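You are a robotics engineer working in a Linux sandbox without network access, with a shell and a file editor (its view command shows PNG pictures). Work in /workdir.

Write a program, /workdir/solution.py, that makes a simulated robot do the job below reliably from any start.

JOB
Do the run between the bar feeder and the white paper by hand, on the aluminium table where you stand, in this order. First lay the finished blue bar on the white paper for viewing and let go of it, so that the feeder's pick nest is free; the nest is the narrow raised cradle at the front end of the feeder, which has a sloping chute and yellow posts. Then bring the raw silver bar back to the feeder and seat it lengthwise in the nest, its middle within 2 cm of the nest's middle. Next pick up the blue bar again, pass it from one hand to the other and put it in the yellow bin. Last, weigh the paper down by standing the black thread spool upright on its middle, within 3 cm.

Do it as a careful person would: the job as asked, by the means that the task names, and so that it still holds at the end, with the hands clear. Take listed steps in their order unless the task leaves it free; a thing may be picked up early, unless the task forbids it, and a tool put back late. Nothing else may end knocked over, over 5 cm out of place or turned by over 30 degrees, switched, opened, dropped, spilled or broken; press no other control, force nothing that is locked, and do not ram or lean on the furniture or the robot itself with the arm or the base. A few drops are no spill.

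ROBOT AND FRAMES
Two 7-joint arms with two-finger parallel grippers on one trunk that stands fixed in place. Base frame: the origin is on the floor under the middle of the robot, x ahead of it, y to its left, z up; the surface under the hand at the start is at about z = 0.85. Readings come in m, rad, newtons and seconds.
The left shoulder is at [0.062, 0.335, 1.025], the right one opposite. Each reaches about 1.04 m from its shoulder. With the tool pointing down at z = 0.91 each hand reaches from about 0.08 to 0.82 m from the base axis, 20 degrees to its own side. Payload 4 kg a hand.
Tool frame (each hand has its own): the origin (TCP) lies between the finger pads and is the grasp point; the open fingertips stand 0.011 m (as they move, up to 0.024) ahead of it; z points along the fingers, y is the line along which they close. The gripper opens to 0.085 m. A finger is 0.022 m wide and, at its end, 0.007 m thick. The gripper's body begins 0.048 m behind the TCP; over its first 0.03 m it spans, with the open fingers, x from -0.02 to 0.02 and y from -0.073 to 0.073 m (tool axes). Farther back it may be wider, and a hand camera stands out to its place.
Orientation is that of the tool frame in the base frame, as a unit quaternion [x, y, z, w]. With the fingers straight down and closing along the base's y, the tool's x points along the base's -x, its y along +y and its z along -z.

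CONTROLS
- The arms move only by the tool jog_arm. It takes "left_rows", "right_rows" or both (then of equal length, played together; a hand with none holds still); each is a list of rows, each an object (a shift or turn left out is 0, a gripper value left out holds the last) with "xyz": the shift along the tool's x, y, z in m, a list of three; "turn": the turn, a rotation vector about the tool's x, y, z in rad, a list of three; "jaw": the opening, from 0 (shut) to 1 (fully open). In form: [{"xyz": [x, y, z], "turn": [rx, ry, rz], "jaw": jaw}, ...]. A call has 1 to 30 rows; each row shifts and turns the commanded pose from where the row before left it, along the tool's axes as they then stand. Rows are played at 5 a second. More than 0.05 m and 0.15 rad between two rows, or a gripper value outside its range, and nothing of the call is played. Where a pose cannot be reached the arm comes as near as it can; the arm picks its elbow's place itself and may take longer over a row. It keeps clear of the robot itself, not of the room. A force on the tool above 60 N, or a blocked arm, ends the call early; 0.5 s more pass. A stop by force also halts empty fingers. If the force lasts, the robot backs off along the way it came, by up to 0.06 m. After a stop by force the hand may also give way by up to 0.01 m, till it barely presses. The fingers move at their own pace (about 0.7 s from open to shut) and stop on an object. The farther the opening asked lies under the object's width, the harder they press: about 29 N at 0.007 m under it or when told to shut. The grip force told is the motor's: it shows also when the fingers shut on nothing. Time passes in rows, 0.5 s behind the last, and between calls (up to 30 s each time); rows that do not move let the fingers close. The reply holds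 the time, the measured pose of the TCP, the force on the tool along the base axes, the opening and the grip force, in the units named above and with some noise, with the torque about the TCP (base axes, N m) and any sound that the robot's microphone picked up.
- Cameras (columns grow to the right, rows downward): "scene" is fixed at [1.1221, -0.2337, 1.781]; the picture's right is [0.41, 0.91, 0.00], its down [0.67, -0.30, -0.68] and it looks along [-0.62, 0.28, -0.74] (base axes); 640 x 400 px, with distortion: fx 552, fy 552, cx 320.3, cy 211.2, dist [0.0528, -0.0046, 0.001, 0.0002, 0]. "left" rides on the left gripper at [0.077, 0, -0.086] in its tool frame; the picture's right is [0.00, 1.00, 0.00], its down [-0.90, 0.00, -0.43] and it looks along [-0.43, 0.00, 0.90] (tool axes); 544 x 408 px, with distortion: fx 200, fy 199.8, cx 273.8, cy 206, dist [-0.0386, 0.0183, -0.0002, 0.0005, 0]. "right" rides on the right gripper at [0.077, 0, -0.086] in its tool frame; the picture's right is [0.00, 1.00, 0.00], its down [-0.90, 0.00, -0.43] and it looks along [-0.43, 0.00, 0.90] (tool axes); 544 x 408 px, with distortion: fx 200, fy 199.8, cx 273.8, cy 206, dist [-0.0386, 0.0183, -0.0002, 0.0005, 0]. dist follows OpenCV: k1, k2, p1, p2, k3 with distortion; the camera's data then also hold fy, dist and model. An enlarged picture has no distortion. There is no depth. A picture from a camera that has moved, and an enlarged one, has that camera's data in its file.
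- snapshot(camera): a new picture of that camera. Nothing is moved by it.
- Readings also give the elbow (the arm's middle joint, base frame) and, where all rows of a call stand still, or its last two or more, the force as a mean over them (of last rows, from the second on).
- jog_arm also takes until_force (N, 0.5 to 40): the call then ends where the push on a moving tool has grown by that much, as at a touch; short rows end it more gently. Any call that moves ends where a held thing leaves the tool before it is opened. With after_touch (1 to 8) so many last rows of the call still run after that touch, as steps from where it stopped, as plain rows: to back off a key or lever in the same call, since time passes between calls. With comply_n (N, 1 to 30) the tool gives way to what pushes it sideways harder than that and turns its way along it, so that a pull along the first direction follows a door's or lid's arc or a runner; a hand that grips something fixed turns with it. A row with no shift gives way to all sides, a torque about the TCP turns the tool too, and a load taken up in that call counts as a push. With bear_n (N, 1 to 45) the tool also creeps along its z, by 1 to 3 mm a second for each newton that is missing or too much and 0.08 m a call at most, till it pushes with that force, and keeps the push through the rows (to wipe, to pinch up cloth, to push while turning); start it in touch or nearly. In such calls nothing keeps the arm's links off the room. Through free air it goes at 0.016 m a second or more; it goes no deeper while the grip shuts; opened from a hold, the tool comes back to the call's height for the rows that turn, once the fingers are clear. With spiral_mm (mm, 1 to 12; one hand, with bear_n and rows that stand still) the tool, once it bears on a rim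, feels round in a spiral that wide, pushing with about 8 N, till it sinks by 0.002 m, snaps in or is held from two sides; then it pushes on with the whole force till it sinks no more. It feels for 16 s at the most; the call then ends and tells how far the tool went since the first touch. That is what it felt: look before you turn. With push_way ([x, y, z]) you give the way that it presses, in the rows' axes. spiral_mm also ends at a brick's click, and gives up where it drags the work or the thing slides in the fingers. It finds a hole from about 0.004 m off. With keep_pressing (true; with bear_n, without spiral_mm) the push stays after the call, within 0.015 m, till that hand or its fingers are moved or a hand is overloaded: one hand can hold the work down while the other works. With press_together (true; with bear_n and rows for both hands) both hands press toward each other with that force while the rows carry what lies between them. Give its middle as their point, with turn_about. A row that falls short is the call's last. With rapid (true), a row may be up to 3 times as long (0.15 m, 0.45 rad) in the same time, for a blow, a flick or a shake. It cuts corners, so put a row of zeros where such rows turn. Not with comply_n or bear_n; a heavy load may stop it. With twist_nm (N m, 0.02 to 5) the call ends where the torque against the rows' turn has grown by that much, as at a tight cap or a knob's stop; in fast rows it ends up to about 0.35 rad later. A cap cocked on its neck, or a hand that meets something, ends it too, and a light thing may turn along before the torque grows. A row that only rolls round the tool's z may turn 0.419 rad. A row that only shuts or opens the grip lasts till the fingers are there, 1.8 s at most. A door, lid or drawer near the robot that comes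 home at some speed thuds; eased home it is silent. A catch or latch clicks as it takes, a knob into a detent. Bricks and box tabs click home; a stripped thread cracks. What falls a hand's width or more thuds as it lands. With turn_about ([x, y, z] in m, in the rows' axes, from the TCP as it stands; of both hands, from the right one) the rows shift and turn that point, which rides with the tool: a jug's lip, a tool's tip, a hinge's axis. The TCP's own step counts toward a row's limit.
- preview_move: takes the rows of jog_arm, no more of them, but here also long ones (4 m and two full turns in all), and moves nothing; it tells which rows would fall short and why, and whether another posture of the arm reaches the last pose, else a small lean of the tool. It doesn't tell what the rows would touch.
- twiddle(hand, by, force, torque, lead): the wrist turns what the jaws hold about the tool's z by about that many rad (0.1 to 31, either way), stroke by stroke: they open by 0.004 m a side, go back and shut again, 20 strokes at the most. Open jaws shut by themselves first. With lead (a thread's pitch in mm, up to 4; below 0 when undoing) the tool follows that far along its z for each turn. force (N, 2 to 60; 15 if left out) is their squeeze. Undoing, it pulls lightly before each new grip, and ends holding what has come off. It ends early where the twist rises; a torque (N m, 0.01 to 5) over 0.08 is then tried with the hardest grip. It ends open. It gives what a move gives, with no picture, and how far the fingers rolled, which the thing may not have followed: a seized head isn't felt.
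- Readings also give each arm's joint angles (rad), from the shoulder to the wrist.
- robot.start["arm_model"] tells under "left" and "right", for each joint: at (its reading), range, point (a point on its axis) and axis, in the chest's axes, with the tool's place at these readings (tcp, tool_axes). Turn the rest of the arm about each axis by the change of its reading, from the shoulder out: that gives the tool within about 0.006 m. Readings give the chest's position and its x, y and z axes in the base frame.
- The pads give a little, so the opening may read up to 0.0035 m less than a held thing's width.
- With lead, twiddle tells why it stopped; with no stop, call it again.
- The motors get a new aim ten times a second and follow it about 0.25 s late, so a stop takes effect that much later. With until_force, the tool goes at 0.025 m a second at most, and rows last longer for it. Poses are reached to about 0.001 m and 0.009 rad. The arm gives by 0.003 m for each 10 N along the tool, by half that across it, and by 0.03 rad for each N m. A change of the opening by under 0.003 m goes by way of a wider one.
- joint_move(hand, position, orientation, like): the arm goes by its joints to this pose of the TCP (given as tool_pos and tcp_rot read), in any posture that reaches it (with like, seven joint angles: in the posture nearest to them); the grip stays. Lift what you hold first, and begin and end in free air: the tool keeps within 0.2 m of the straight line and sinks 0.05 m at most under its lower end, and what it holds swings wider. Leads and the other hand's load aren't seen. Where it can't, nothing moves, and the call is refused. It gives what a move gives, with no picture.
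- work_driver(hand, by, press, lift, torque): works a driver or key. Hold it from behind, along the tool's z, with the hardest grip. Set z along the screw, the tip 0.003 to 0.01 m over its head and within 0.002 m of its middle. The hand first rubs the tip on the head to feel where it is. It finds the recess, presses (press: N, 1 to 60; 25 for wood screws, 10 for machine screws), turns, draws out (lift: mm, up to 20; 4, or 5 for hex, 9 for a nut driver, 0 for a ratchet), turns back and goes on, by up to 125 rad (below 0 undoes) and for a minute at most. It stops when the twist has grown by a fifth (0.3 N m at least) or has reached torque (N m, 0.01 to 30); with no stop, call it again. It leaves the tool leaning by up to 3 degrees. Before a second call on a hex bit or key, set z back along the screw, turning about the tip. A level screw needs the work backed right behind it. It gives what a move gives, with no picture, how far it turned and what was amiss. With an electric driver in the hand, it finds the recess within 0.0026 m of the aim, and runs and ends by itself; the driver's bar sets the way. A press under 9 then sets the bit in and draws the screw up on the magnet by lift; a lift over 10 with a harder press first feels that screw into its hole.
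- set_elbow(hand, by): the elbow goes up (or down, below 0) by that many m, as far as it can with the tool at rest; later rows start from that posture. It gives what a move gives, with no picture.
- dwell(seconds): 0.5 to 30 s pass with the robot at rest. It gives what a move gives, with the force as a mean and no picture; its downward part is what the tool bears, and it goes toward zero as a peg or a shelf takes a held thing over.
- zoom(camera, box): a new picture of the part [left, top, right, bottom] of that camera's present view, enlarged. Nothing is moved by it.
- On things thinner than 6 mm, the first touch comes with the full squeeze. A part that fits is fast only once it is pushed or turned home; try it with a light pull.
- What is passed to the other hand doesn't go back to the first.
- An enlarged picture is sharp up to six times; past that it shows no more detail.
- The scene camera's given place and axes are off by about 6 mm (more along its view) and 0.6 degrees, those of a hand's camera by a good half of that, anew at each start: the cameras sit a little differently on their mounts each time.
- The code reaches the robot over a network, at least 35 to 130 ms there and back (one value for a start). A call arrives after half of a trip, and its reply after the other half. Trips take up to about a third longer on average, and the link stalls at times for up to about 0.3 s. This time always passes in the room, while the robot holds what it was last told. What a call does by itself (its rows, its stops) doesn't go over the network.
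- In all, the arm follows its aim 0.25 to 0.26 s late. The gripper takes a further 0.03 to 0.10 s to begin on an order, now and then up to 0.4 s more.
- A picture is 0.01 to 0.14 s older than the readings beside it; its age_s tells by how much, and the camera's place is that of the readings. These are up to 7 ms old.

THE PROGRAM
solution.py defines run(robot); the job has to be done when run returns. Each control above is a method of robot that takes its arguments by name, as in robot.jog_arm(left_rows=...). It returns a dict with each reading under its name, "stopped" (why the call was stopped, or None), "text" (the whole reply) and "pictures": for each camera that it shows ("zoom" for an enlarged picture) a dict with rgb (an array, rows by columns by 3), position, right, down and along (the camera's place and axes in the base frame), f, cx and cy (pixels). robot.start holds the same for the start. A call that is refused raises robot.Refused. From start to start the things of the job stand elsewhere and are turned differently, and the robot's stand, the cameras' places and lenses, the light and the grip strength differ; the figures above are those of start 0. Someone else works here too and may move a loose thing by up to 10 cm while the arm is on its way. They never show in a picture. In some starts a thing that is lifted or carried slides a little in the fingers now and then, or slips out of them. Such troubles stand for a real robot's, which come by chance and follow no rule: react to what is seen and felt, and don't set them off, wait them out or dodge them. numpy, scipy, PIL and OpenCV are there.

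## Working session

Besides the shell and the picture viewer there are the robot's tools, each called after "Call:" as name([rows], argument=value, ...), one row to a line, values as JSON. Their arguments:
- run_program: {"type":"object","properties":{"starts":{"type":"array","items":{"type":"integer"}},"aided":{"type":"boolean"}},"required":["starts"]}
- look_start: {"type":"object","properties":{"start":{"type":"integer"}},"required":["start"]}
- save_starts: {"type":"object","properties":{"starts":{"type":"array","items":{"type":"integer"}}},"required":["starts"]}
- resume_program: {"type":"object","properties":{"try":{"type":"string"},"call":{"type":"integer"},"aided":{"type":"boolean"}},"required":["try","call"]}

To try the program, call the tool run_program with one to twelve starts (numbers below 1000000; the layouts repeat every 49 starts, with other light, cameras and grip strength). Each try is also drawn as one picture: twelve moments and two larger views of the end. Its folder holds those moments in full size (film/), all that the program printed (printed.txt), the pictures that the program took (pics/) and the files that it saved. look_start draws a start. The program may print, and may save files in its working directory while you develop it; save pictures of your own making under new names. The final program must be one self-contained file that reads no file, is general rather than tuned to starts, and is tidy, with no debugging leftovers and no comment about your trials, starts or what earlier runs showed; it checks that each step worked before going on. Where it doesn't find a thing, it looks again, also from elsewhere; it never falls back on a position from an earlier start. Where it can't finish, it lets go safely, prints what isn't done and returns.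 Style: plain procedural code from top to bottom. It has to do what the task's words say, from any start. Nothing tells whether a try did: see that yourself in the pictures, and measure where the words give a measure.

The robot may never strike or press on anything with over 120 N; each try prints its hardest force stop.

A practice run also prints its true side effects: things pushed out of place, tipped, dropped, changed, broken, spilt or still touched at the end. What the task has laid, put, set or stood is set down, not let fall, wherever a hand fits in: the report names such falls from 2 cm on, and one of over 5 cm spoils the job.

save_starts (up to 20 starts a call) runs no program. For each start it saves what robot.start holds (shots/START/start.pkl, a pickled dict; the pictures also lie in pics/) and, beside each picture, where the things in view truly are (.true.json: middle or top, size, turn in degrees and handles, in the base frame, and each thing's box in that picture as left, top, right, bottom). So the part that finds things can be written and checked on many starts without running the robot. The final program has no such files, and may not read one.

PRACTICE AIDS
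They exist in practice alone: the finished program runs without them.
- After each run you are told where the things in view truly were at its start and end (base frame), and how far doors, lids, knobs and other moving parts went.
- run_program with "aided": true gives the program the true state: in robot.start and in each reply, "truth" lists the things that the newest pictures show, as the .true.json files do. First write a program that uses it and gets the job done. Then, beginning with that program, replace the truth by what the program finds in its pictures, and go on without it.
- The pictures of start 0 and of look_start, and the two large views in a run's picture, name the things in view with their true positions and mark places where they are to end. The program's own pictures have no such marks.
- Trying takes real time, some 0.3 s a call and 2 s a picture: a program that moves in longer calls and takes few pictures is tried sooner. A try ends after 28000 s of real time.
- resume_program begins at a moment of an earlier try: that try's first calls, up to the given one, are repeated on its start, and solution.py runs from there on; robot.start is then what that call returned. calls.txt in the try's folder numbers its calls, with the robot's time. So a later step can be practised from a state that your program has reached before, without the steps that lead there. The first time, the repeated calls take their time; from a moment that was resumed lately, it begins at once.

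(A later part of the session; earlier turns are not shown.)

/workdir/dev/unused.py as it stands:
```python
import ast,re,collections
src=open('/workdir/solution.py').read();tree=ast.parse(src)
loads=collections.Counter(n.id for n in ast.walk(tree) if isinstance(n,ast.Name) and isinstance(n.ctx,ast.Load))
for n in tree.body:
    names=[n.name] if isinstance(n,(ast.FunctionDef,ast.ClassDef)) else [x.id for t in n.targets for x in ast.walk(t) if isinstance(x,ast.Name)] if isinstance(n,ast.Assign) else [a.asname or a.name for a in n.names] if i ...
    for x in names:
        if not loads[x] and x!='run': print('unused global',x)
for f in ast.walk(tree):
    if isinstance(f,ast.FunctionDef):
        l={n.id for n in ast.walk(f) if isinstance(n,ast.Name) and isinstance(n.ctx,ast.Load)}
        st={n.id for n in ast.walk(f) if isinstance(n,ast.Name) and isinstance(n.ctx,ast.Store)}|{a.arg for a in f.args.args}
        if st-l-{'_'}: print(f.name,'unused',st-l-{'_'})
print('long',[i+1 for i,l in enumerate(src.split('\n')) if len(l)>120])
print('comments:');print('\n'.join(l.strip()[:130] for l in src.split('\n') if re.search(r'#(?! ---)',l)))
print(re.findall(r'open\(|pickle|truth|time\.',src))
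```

Call:
run_program(starts=[139,151,152,153,154,155,156,157,158,159,161,176])

```text
start 139: the program ran to its end; ended at 334 s after 166 calls; force stops 0; side effects: none; picture: runs/035_start139/film.png
truly, at the start (base frame, m): finished anodised bar middle [0.761, 0.287, 0.926], turned -90.0 degrees; sheet of paper middle [0.668, -0.048, 0.85]; raw aluminium bar middle [0.555, 0.155, 0.862], turned -90.0 degrees; bar feeder middle [0.968, 0.382, 0.981], turned -90.0 degrees; done bin top [0.621, -0.488, 0.854], turned 102.0 degrees; thread spool middle [0.612, 0.313, 0.895], turned -87.0 degrees; part-used thread spool middle [0.361, 0.23, 0.895], turned -90.0 degrees
truly, at the end (base frame, m): finished anodised bar middle [0.619, -0.49, 0.866], turned -129.0 degrees; sheet of paper middle [0.675, -0.053, 0.85]; raw aluminium bar middle [0.769, 0.287, 0.926], turned -90.0 degrees; bar feeder middle [0.968, 0.382, 0.981], turned -90.0 degrees; done bin top [0.621, -0.488, 0.854], turned 102.0 degrees; thread spool middle [0.68, -0.052, 0.895], turned 166.0 degrees; part-used thread spool middle [0.361, 0.23, 0.895], turned -90.0 degrees; yellow parts bin middle [0.621, -0.488, 0.912], turned 102.0 degrees; computer plug middle [0.38, -0.7, 0.838], turned -90.0 degrees
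truly, parts that move: feeder ram slides from 0 (shut) to 124 (open) mm: 0 at the start, 0 to 0 on the way, 0 at the end; main switch turns from 0 (shut) to 90 (open) degrees: 90 at the start, 90 to 90 on the way, 90 at the end; escape key slides from 0 (shut) to 3 (open) mm: -0 at the start, -0 to -0 on the way, -0 at the end; f-one key slides from 0 (shut) to 3 (open) mm: -0 at the start, -0 to -0 on the way, -0 at the end; f-two key slides from 0 (shut) to 3 (open) mm: -0 at the start, -0 to -0 on the way, -0 at the end
Done: find the things on the table.
Done: lay the blue bar on the paper.
Done: seat the raw bar in the nest.
Done: pass the blue bar to the other hand and put it in the bin.
Trouble: the black spool has been moved.
Done: stand the black spool on the paper.

start 151: the program ran to its end; ended at 305 s after 148 calls; force stops 0; side effects: none; picture: runs/035_start151/film.png
truly, at the start (base frame, m): finished anodised bar middle [0.793, 0.236, 0.935], turned 13.0 degrees; sheet of paper middle [0.668, -0.098, 0.85]; raw aluminium bar middle [0.473, 0.003, 0.862], turned -90.0 degrees; bar feeder middle [0.968, 0.332, 0.981], turned -90.0 degrees; done bin top [0.432, -0.513, 0.854], turned 19.0 degrees; thread spool middle [0.47, 0.425, 0.895], turned 49.0 degrees; part-used thread spool middle [0.341, 0.18, 0.895], turned -90.0 degrees
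truly, at the end (base frame, m): finished anodised bar middle [0.42, -0.517, 0.866], turned -173.0 degrees; sheet of paper middle [0.67, -0.099, 0.85]; raw aluminium bar middle [0.769, 0.237, 0.926], turned -90.0 degrees; bar feeder middle [0.968, 0.332, 0.981], turned -90.0 degrees; done bin top [0.432, -0.513, 0.854], turned 19.0 degrees; thread spool middle [0.67, -0.099, 0.895], turned -102.0 degrees; yellow parts bin middle [0.432, -0.513, 0.912], turned 19.0 degrees; part-used thread spool middle [0.341, 0.18, 0.895], turned -90.0 degrees
truly, parts that move: feeder ram slides from 0 (shut) to 124 (open) mm: 0 at the start, 0 to 0 on the way, 0 at the end; main switch turns from 0 (shut) to 90 (open) degrees: 90 at the start, 90 to 90 on the way, 90 at the end
Done: find the things on the table.
Done: lay the blue bar on the paper.
Done: seat the raw bar in the nest.
Done: pass the blue bar to the other hand and put it in the bin.
Done: stand the black spool on the paper.

start 152: the program ran to its end; ended at 329 s after 174 calls; force stops 0; side effects: none; picture: runs/035_start152/film.png
truly, at the start (base frame, m): finished anodised bar middle [0.889, 0.033, 0.862], turned 107.0 degrees; sheet of paper middle [0.818, -0.148, 0.85]; raw aluminium bar middle [0.715, 0.026, 0.862], turned -90.0 degrees; bar feeder middle [1.118, 0.282, 0.981], turned -90.0 degrees; thread spool middle [0.758, 0.409, 0.895], turned 89.0 degrees; part-used thread spool middle [0.593, 0.13, 0.895], turned -90.0 degrees
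truly, at the end (base frame, m): finished anodised bar middle [0.804, -0.461, 0.866], turned 12.0 degrees; sheet of paper middle [0.817, -0.15, 0.85]; raw aluminium bar middle [0.915, 0.187, 0.926], turned -90.0 degrees; bar feeder middle [1.118, 0.282, 0.981], turned -90.0 degrees; thread spool middle [0.818, -0.148, 0.895], turned -15.0 degrees; part-used thread spool middle [0.593, 0.13, 0.895], turned -90.0 degrees; main switch middle [0.37, 0.33, 0.748], turned to 90.0 degrees (shut 0.0, open 90.0)
truly, parts that move: feeder ram slides from 0 (shut) to 124 (open) mm: 0 at the start, 0 to 0 on the way, 0 at the end; main switch turns from 0 (shut) to 90 (open) degrees: 90 at the start, 90 to 90 on the way, 90 at the end
Done: find the things on the table.
Done: lay the blue bar on the paper.
Done: seat the raw bar in the nest.
Done: pass the blue bar to the other hand and put it in the bin.
Done: stand the black spool on the paper.

start 153: the program ran to its end; ended at 313 s after 153 calls; force stops 0; side effects: none; picture: runs/035_start153/film.png
truly, at the start (base frame, m): finished anodised bar middle [0.787, 0.254, 0.936], turned -153.0 degrees; sheet of paper middle [0.668, -0.098, 0.85]; raw aluminium bar middle [0.518, 0.055, 0.862], turned -90.0 degrees; bar feeder middle [0.968, 0.332, 0.981], turned -90.0 degrees; done bin top [0.705, -0.35, 0.854], turned 80.0 degrees; thread spool middle [0.552, 0.429, 0.895], turned -47.0 degrees; part-used thread spool middle [0.369, 0.18, 0.895], turned -90.0 degrees
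truly, at the end (base frame, m): finished anodised bar middle [0.703, -0.355, 0.866], turned 2.0 degrees; sheet of paper middle [0.669, -0.098, 0.85]; raw aluminium bar middle [0.765, 0.237, 0.926], turned -90.0 degrees; bar feeder middle [0.968, 0.332, 0.981], turned -90.0 degrees; done bin top [0.705, -0.35, 0.854], turned 80.0 degrees; thread spool middle [0.668, -0.097, 0.895], turned 164.0 degrees; part-used thread spool middle [0.369, 0.18, 0.895], turned -90.0 degrees; yellow parts bin middle [0.705, -0.35, 0.912], turned 80.0 degrees
truly, parts that move: feeder ram slides from 0 (shut) to 124 (open) mm: 0 at the start, 0 to 0 on the way, 0 at the end
Done: find the things on the table.
Done: lay the blue bar on the paper.
Done: seat the raw bar in the nest.
Done: pass the blue bar to the other hand and put it in the bin.
Done: stand the black spool on the paper.

start 154: the program ran to its end; ended at 312 s after 149 calls; force stops 0; side effects: none; picture: runs/035_start154/film.png
truly, at the start (base frame, m): finished anodised bar middle [0.746, 0.137, 0.863], turned -90.0 degrees; sheet of paper middle [0.668, -0.051, 0.85]; raw aluminium bar middle [0.432, 0.13, 0.862], turned -90.0 degrees; bar feeder middle [0.968, 0.382, 0.981], turned -90.0 degrees; done bin top [0.592, -0.327, 0.854], turned 13.0 degrees; thread spool middle [0.604, 0.255, 0.895], turned -104.0 degrees; part-used thread spool middle [0.346, 0.23, 0.895], turned -90.0 degrees
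truly, at the end (base frame, m): finished anodised bar middle [0.598, -0.325, 0.866], turned -37.0 degrees; sheet of paper middle [0.668, -0.051, 0.85]; raw aluminium bar middle [0.768, 0.287, 0.926], turned -90.0 degrees; bar feeder middle [0.968, 0.382, 0.981], turned -90.0 degrees; done bin top [0.592, -0.327, 0.854], turned 13.0 degrees; thread spool middle [0.67, -0.05, 0.895], turned -176.0 degrees; part-used thread spool middle [0.346, 0.23, 0.895], turned -90.0 degrees; yellow parts bin middle [0.592, -0.327, 0.912], turned 13.0 degrees; computer plug middle [0.38, -0.7, 0.838], turned -90.0 degrees
truly, parts that move: feeder ram slides from 0 (shut) to 124 (open) mm: 0 at the start, 0 to 0 on the way, 0 at the end
Done: find the things on the table.
Done: lay the blue bar on the paper.
Done: seat the raw bar in the nest.
Done: pass the blue bar to the other hand and put it in the bin.
Done: stand the black spool on the paper.

start 155: the program ran to its end; ended at 342 s after 160 calls; force stops 0; side effects: none; picture: runs/035_start155/film.png
truly, at the start (base frame, m): finished anodised bar middle [0.746, 0.179, 0.862], turned 95.0 degrees; sheet of paper middle [0.668, -0.098, 0.85]; raw aluminium bar middle [0.541, 0.107, 0.862], turned -90.0 degrees; bar feeder middle [0.968, 0.332, 0.981], turned -90.0 degrees; done bin top [0.418, -0.322, 0.854], turned -151.0 degrees; thread spool middle [0.506, 0.325, 0.895], turned 40.0 degrees; part-used thread spool middle [0.33, 0.18, 0.895], turned -90.0 degrees; yellow parts bin middle [0.418, -0.322, 0.912], turned -151.0 degrees
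truly, at the end (base frame, m): finished anodised bar middle [0.428, -0.317, 0.866], turned 169.0 degrees; sheet of paper middle [0.668, -0.099, 0.85]; raw aluminium bar middle [0.769, 0.237, 0.926], turned -90.0 degrees; bar feeder middle [0.968, 0.332, 0.981], turned -90.0 degrees; done bin top [0.418, -0.322, 0.854], turned -151.0 degrees; thread spool middle [0.668, -0.097, 0.896], turned 40.0 degrees; yellow parts bin middle [0.418, -0.322, 0.912], turned -151.0 degrees; part-used thread spool middle [0.33, 0.18, 0.895], turned -90.0 degrees; computer plug middle [0.38, -0.75, 0.838], turned -90.0 degrees
truly, parts that move: feeder ram slides from 0 (shut) to 124 (open) mm: 0 at the start, 0 to 0 on the way, 0 at the end
Done: find the things on the table.
Done: lay the blue bar on the paper.
Trouble: the raw bar has been moved.
Done: seat the raw bar in the nest.
Done: pass the blue bar to the other hand and put it in the bin.
Done: stand the black spool on the paper.

start 156: the program ran to its end; ended at 372 s after 181 calls; force stops 0; side effects: none; picture: runs/035_start156/film.png
truly, at the start (base frame, m): finished anodised bar middle [0.712, 0.152, 0.862], turned 144.0 degrees; sheet of paper middle [0.668, -0.098, 0.85]; raw aluminium bar middle [0.389, 0.045, 0.862], turned -90.0 degrees; bar feeder middle [0.968, 0.332, 0.981], turned -90.0 degrees; done bin top [0.518, -0.508, 0.854], turned -170.0 degrees; thread spool middle [0.405, 0.452, 0.895], turned -103.0 degrees; part-used thread spool middle [0.358, 0.18, 0.895], turned -90.0 degrees
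truly, at the end (base frame, m): finished anodised bar middle [0.529, -0.508, 0.866], turned -25.0 degrees; sheet of paper middle [0.669, -0.099, 0.85]; raw aluminium bar middle [0.764, 0.237, 0.926], turned -90.0 degrees; bar feeder middle [0.968, 0.332, 0.981], turned -90.0 degrees; done bin top [0.518, -0.508, 0.854], turned -170.0 degrees; thread spool middle [0.671, -0.098, 0.895], turned 106.0 degrees; yellow parts bin middle [0.518, -0.508, 0.912], turned -170.0 degrees; part-used thread spool middle [0.358, 0.18, 0.895], turned -90.0 degrees
truly, parts that move: feeder ram slides from 0 (shut) to 124 (open) mm: 0 at the start, 0 to 0 on the way, 0 at the end
Done: find the things on the table.
Trouble: the blue bar has been moved.
Done: lay the blue bar on the paper.
Done: seat the raw bar in the nest.
Done: pass the blue bar to the other hand and put it in the bin.
Done: stand the black spool on the paper.

start 157: the program ran to its end; ended at 331 s after 155 calls; force stops 0; side effects: none; picture: runs/035_start157/film.png
truly, at the start (base frame, m): finished anodised bar middle [0.955, 0.134, 0.862], turned -95.0 degrees; sheet of paper middle [0.818, -0.148, 0.85]; raw aluminium bar middle [0.64, 0.04, 0.862], turned -90.0 degrees; bar feeder middle [1.118, 0.282, 0.981], turned -90.0 degrees; done bin top [0.581, -0.222, 0.854], turned 83.0 degrees; thread spool middle [0.738, 0.339, 0.895], turned 126.0 degrees; part-used thread spool middle [0.488, 0.13, 0.895], turned -90.0 degrees; yellow parts bin middle [0.581, -0.222, 0.912], turned 83.0 degrees
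truly, at the end (base frame, m): finished anodised bar middle [0.578, -0.228, 0.866], turned -121.0 degrees; sheet of paper middle [0.816, -0.147, 0.85]; raw aluminium bar middle [0.915, 0.187, 0.926], turned -90.0 degrees; bar feeder middle [1.118, 0.282, 0.981], turned -90.0 degrees; done bin top [0.581, -0.222, 0.854], turned 83.0 degrees; thread spool middle [0.817, -0.147, 0.895], turned 22.0 degrees; part-used thread spool middle [0.488, 0.13, 0.895], turned -90.0 degrees; yellow parts bin middle [0.581, -0.222, 0.912], turned 83.0 degrees; main switch middle [0.37, 0.33, 0.748], turned to 90.0 degrees (shut 0.0, open 90.0)
truly, parts that move: feeder ram slides from 0 (shut) to 124 (open) mm: 0 at the start, 0 to 0 on the way, 0 at the end; main switch turns from 0 (shut) to 90 (open) degrees: 90 at the start, 90 to 90 on the way, 90 at the end
Done: find the things on the table.
Done: lay the blue bar on the paper.
Done: seat the raw bar in the nest.
Done: pass the blue bar to the other hand and put it in the bin.
Done: stand the black spool on the paper.

start 158: the program ran to its end; ended at 363 s after 177 calls; force stops 0; side effects: none; picture: runs/035_start158/film.png
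truly, at the start (base frame, m): finished anodised bar middle [0.805, 0.09, 0.862], turned -172.0 degrees; sheet of paper middle [0.668, -0.098, 0.85]; raw aluminium bar middle [0.512, 0.156, 0.862], turned -90.0 degrees; bar feeder middle [0.968, 0.332, 0.981], turned -90.0 degrees; done bin top [0.638, -0.515, 0.854], turned 155.0 degrees; thread spool middle [0.495, 0.265, 0.895], turned -175.0 degrees; part-used thread spool middle [0.385, 0.18, 0.895], turned -90.0 degrees
truly, at the end (base frame, m): finished anodised bar middle [0.639, -0.499, 0.866], turned 5.0 degrees; sheet of paper middle [0.662, -0.099, 0.85]; raw aluminium bar middle [0.765, 0.237, 0.926], turned -90.0 degrees; bar feeder middle [0.968, 0.332, 0.981], turned -90.0 degrees; done bin top [0.638, -0.515, 0.854], turned 155.0 degrees; thread spool middle [0.663, -0.098, 0.895], turned 135.0 degrees; part-used thread spool middle [0.385, 0.18, 0.895], turned -90.0 degrees; yellow parts bin middle [0.638, -0.515, 0.912], turned 155.0 degrees
truly, parts that move: feeder ram slides from 0 (shut) to 124 (open) mm: 0 at the start, 0 to 0 on the way, 0 at the end; escape key slides from 0 (shut) to 3 (open) mm: -0 at the start, -0 to -0 on the way, -0 at the end; f-one key slides from 0 (shut) to 3 (open) mm: -0 at the start, -0 to -0 on the way, -0 at the end; tilde key slides from 0 (shut) to 3 (open) mm: -0 at the start, -0 to -0 on the way, -0 at the end
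Done: find the things on the table.
Done: lay the blue bar on the paper.
Done: seat the raw bar in the nest.
Trouble: the blue bar slipped out of the right hand.
Done: pass the blue bar to the other hand and put it in the bin.
Done: stand the black spool on the paper.

start 159: the program ran to its end; ended at 330 s after 159 calls; force stops 0; side effects: none; picture: runs/035_start159/film.png
truly, at the start (base frame, m): finished anodised bar middle [0.777, 0.294, 0.935], turned -175.0 degrees; sheet of paper middle [0.668, -0.048, 0.85]; raw aluminium bar middle [0.381, 0.1, 0.862], turned -90.0 degrees; bar feeder middle [0.968, 0.382, 0.981], turned -90.0 degrees; done bin top [0.482, -0.387, 0.854], turned -5.0 degrees; thread spool middle [0.419, 0.551, 0.895], turned -27.0 degrees; part-used thread spool middle [0.342, 0.23, 0.895], turned -90.0 degrees
truly, at the end (base frame, m): finished anodised bar middle [0.481, -0.388, 0.866], turned 48.0 degrees; sheet of paper middle [0.667, -0.048, 0.85]; raw aluminium bar middle [0.768, 0.287, 0.926], turned -90.0 degrees; bar feeder middle [0.968, 0.382, 0.981], turned -90.0 degrees; done bin top [0.482, -0.387, 0.854], turned -5.0 degrees; thread spool middle [0.668, -0.048, 0.895], turned -131.0 degrees; yellow parts bin middle [0.482, -0.387, 0.912], turned -5.0 degrees; part-used thread spool middle [0.342, 0.23, 0.895], turned -90.0 degrees; computer plug middle [0.38, -0.7, 0.838], turned -90.0 degrees
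truly, parts that move: feeder ram slides from 0 (shut) to 124 (open) mm: 0 at the start, 0 to 0 on the way, 0 at the end; main switch turns from 0 (shut) to 90 (open) degrees: 90 at the start, 90 to 90 on the way, 90 at the end
Done: find the things on the table.
Done: lay the blue bar on the paper.
Done: seat the raw bar in the nest.
Done: pass the blue bar to the other hand and put it in the bin.
Trouble: the black spool has been moved.
Done: stand the black spool on the paper.

start 161: the program ran to its end; ended at 343 s after 179 calls; force stops 0; side effects: none; picture: runs/035_start161/film.png
truly, at the start (base frame, m): finished anodised bar middle [0.723, 0.186, 0.862], turned 10.0 degrees; sheet of paper middle [0.668, -0.048, 0.85]; raw aluminium bar middle [0.485, 0.075, 0.862], turned -90.0 degrees; bar feeder middle [0.968, 0.382, 0.981], turned -90.0 degrees; done bin top [0.54, -0.43, 0.854], turned -155.0 degrees; thread spool middle [0.651, 0.349, 0.895], turned 90.0 degrees; part-used thread spool middle [0.389, 0.23, 0.895], turned -90.0 degrees
truly, at the end (base frame, m): finished anodised bar middle [0.539, -0.43, 0.866], turned 77.0 degrees; sheet of paper middle [0.672, -0.054, 0.851]; raw aluminium bar middle [0.765, 0.287, 0.926], turned -90.0 degrees; bar feeder middle [0.968, 0.382, 0.981], turned -90.0 degrees; done bin top [0.54, -0.43, 0.854], turned -155.0 degrees; thread spool middle [0.674, -0.054, 0.895], turned 89.0 degrees; part-used thread spool middle [0.389, 0.23, 0.895], turned -90.0 degrees; yellow parts bin middle [0.54, -0.43, 0.912], turned -155.0 degrees; computer plug middle [0.38, -0.7, 0.838], turned -90.0 degrees
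truly, parts that move: feeder ram slides from 0 (shut) to 124 (open) mm: 0 at the start, 0 to 0 on the way, 0 at the end; main switch turns from 0 (shut) to 90 (open) degrees: 90 at the start, 90 to 90 on the way, 90 at the end
Done: find the things on the table.
Trouble: the blue bar slipped out of the left hand.
Done: lay the blue bar on the paper.
Done: seat the raw bar in the nest.
Done: pass the blue bar to the other hand and put it in the bin.
Done: stand the black spool on the paper.

start 176: the program ran to its end; ended at 306 s after 156 calls; force stops 0; side effects: none; picture: runs/035_start176/film.png
truly, at the start (base frame, m): finished anodised bar middle [0.761, 0.187, 0.926], turned -90.0 degrees; sheet of paper middle [0.668, -0.148, 0.85]; raw aluminium bar middle [0.37, 0.009, 0.862], turned -90.0 degrees; bar feeder middle [0.968, 0.282, 0.981], turned -90.0 degrees; done bin top [0.478, -0.501, 0.854], turned -144.0 degrees; thread spool middle [0.504, 0.395, 0.895], turned -146.0 degrees; part-used thread spool middle [0.36, 0.13, 0.895], turned -90.0 degrees
truly, at the end (base frame, m): finished anodised bar middle [0.478, -0.501, 0.866], turned -74.0 degrees; sheet of paper middle [0.666, -0.147, 0.85]; raw aluminium bar middle [0.768, 0.187, 0.926], turned -90.0 degrees; bar feeder middle [0.968, 0.282, 0.981], turned -90.0 degrees; done bin top [0.478, -0.501, 0.854], turned -144.0 degrees; thread spool middle [0.667, -0.147, 0.895], turned 87.0 degrees; yellow parts bin middle [0.478, -0.501, 0.912], turned -144.0 degrees; part-used thread spool middle [0.36, 0.13, 0.895], turned -90.0 degrees
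truly, parts that move: feeder ram slides from 0 (shut) to 124 (open) mm: 0 at the start, 0 to 0 on the way, 0 at the end; main switch turns from 0 (shut) to 90 (open) degrees: 90 at the start, 90 to 90 on the way, 90 at the end
Done: find the things on the table.
Done: lay the blue bar on the paper.
Done: seat the raw bar in the nest.
Done: pass the blue bar to the other hand and put it in the bin.
Done: stand the black spool on the paper.
```

View /workdir/runs/035_start152/film.png

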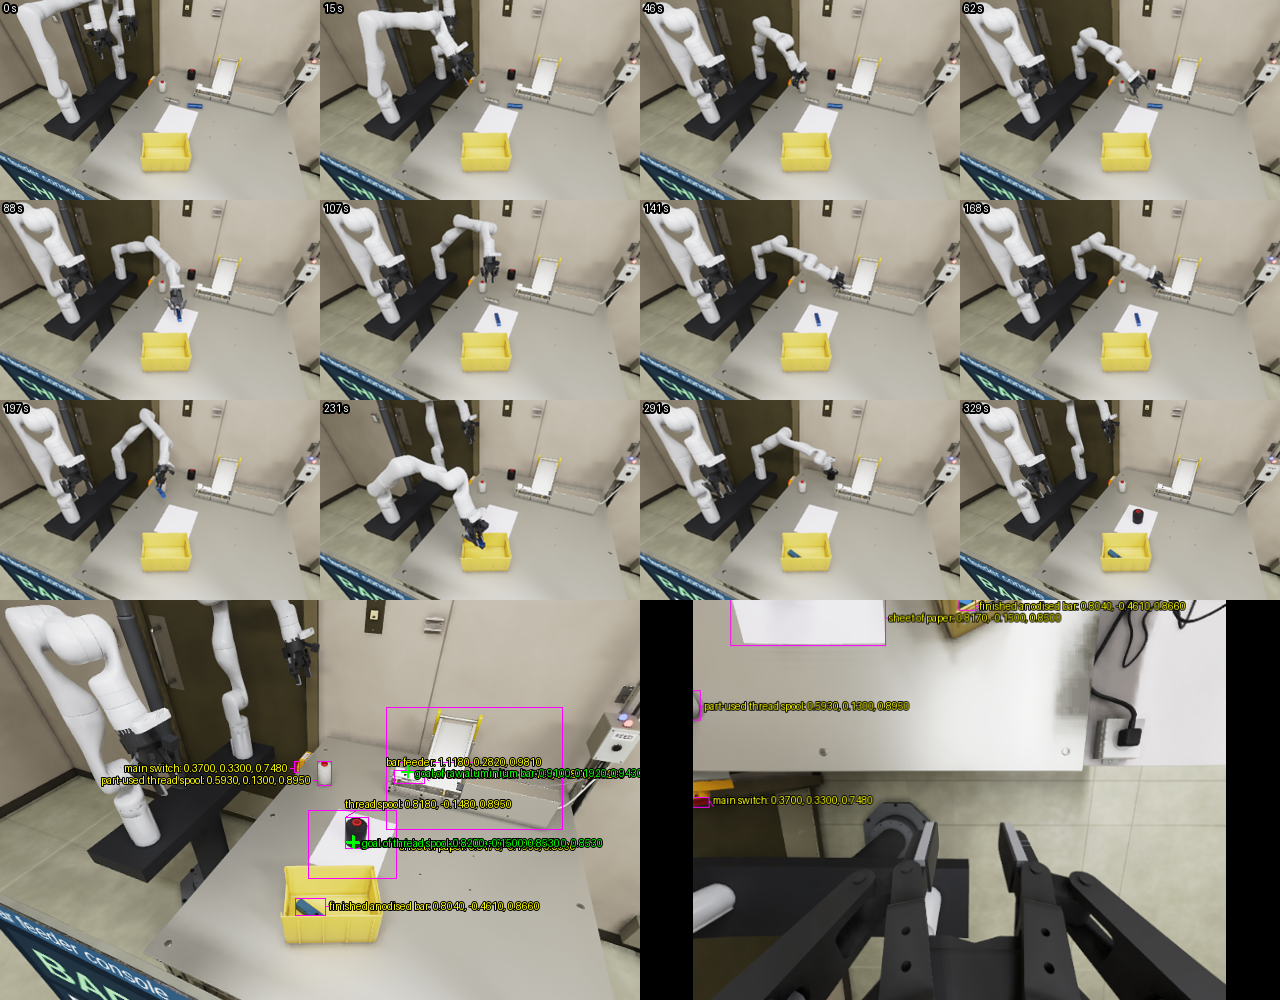

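View /workdir/runs/035_start158/film.png

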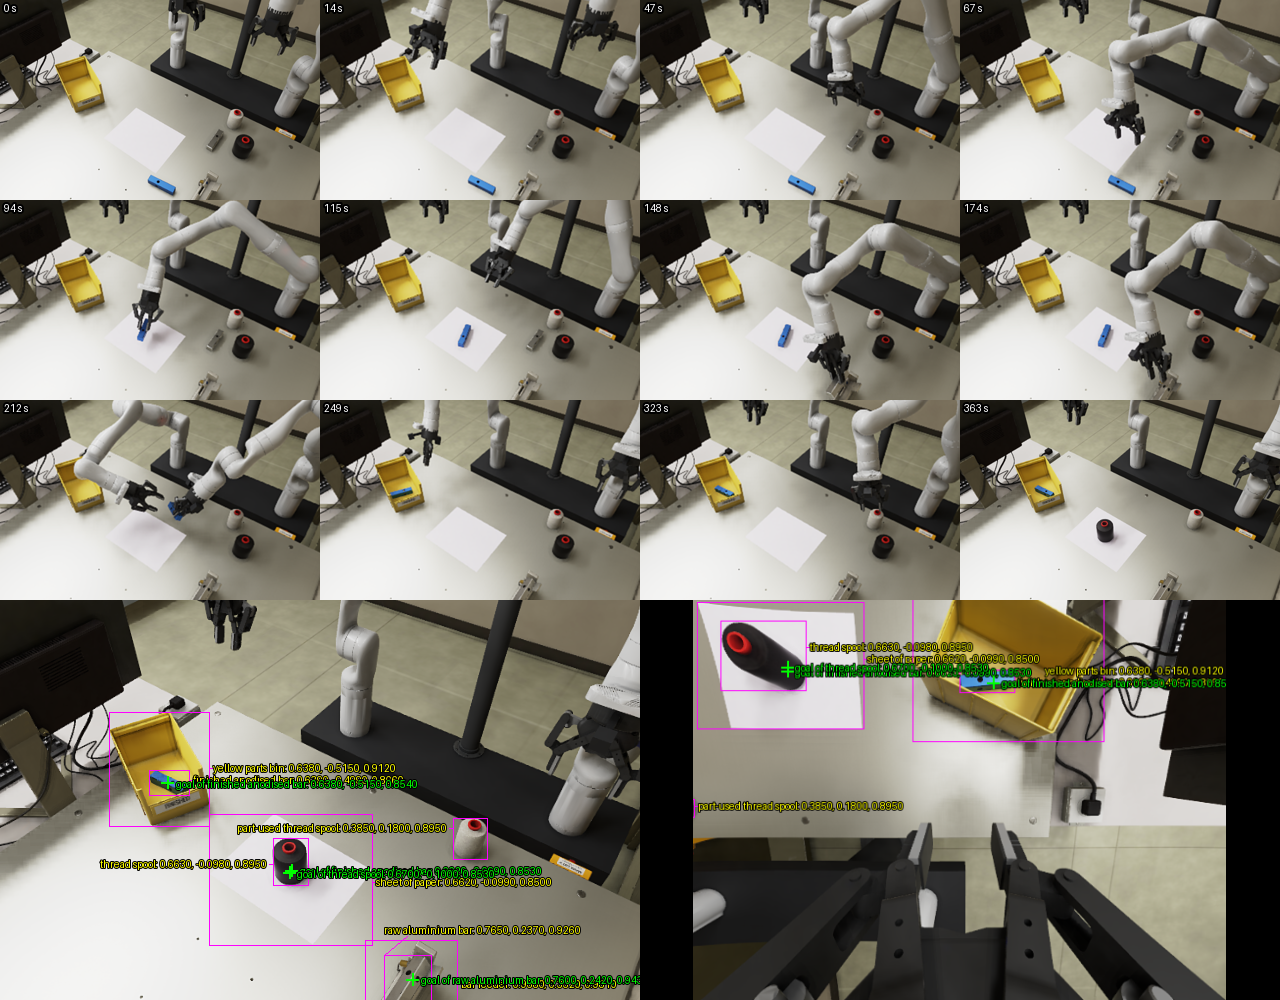

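View /workdir/runs/035_start161/film.png

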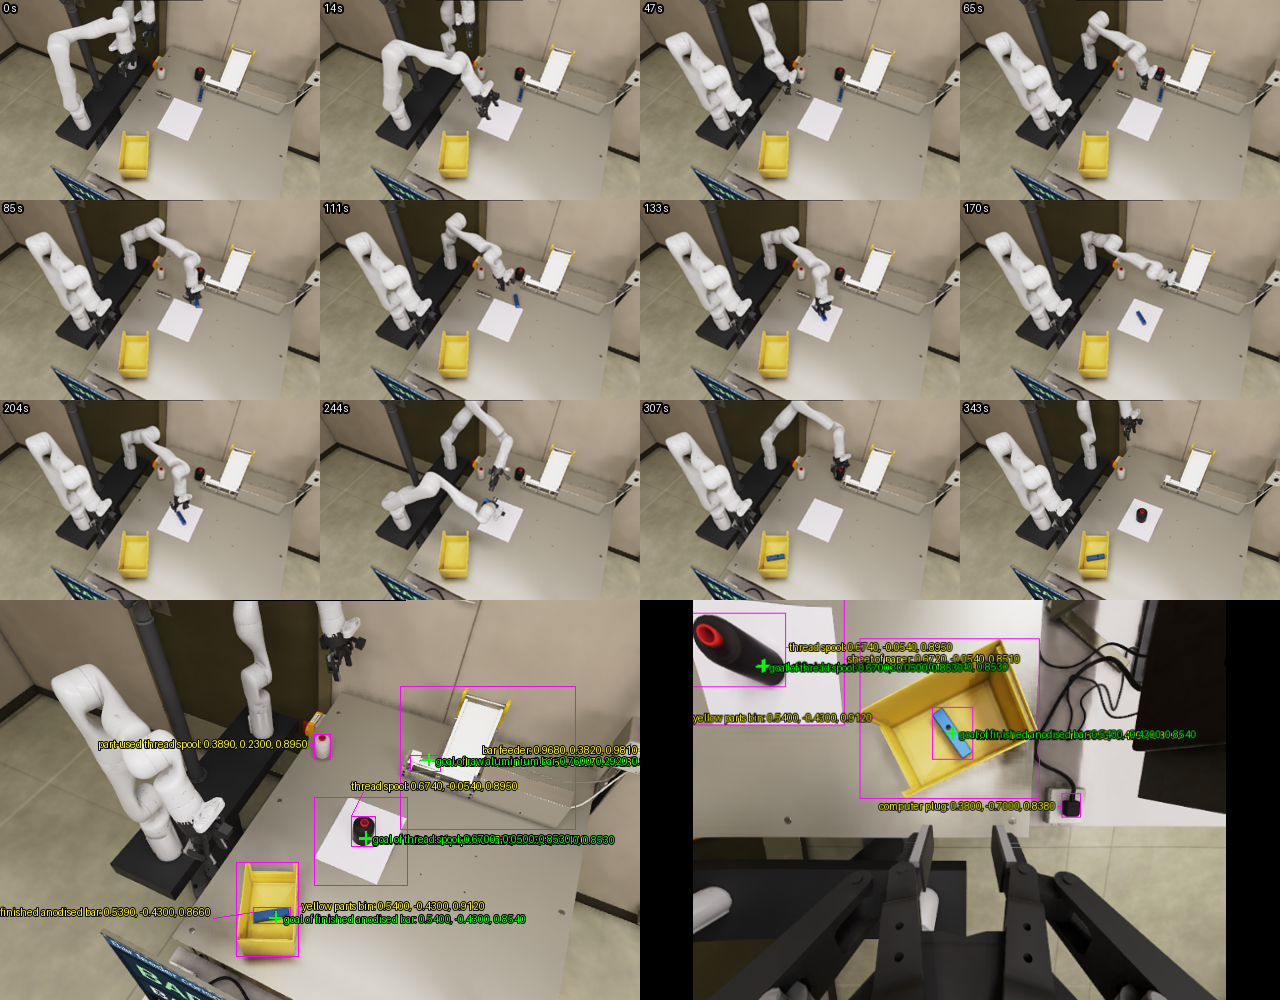

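```bash
cd /workdir && md5sum solution.py runs/035_start176/solution.py && python3 dev/unused.py && grep -nE "open\(|pickle|truth|_forced|^import|^from" solution.py
```

```text
55cfbd3d5fbf73c1e827a3f2baf113f0  solution.py
55cfbd3d5fbf73c1e827a3f2baf113f0  runs/035_start176/solution.py
long []
comments:
PINCH = np.array([0.0, 0.0, 0.014])  # where the fingertips hold a bar, in the tool frame
FULL_SPAN = 0.724  # from shoulder to wrist; any more and the elbow may lock straight
# For each thing to be carried: its width, the openings to take and to leave it with, and how far the empty hand
# and the loaded hand draw away from where it rests.
# Feeder parts as (x0, x1, y0, y1, z0, z1) from the middle of a seated bar; x runs along the nest.
# The same for the parts that follow the slope: y runs up the chute, z stands out of it.
# The bin, from the middle of its base; its low front is at +x.
# A hand as an obstacle to the other, in its tool frame.
# For each thing: the ways to look at it, from how far, and how much round it to enlarge.
# Lookouts high over the table as (x, y, lean in degrees): two for the first look round, two more for a search.
if world["things"] or world["dead ends"]:  # on a second attempt the left arm may be in the right one's way
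if place == "nest":  # the chute's wall, uphill, is met sooner than the lip, downhill
[]
6:import heapq
7:import itertools
9:import cv2
10:import numpy as np
11:from scipy.optimize import least_squares
12:from scipy.spatial.transform import Rotation
```

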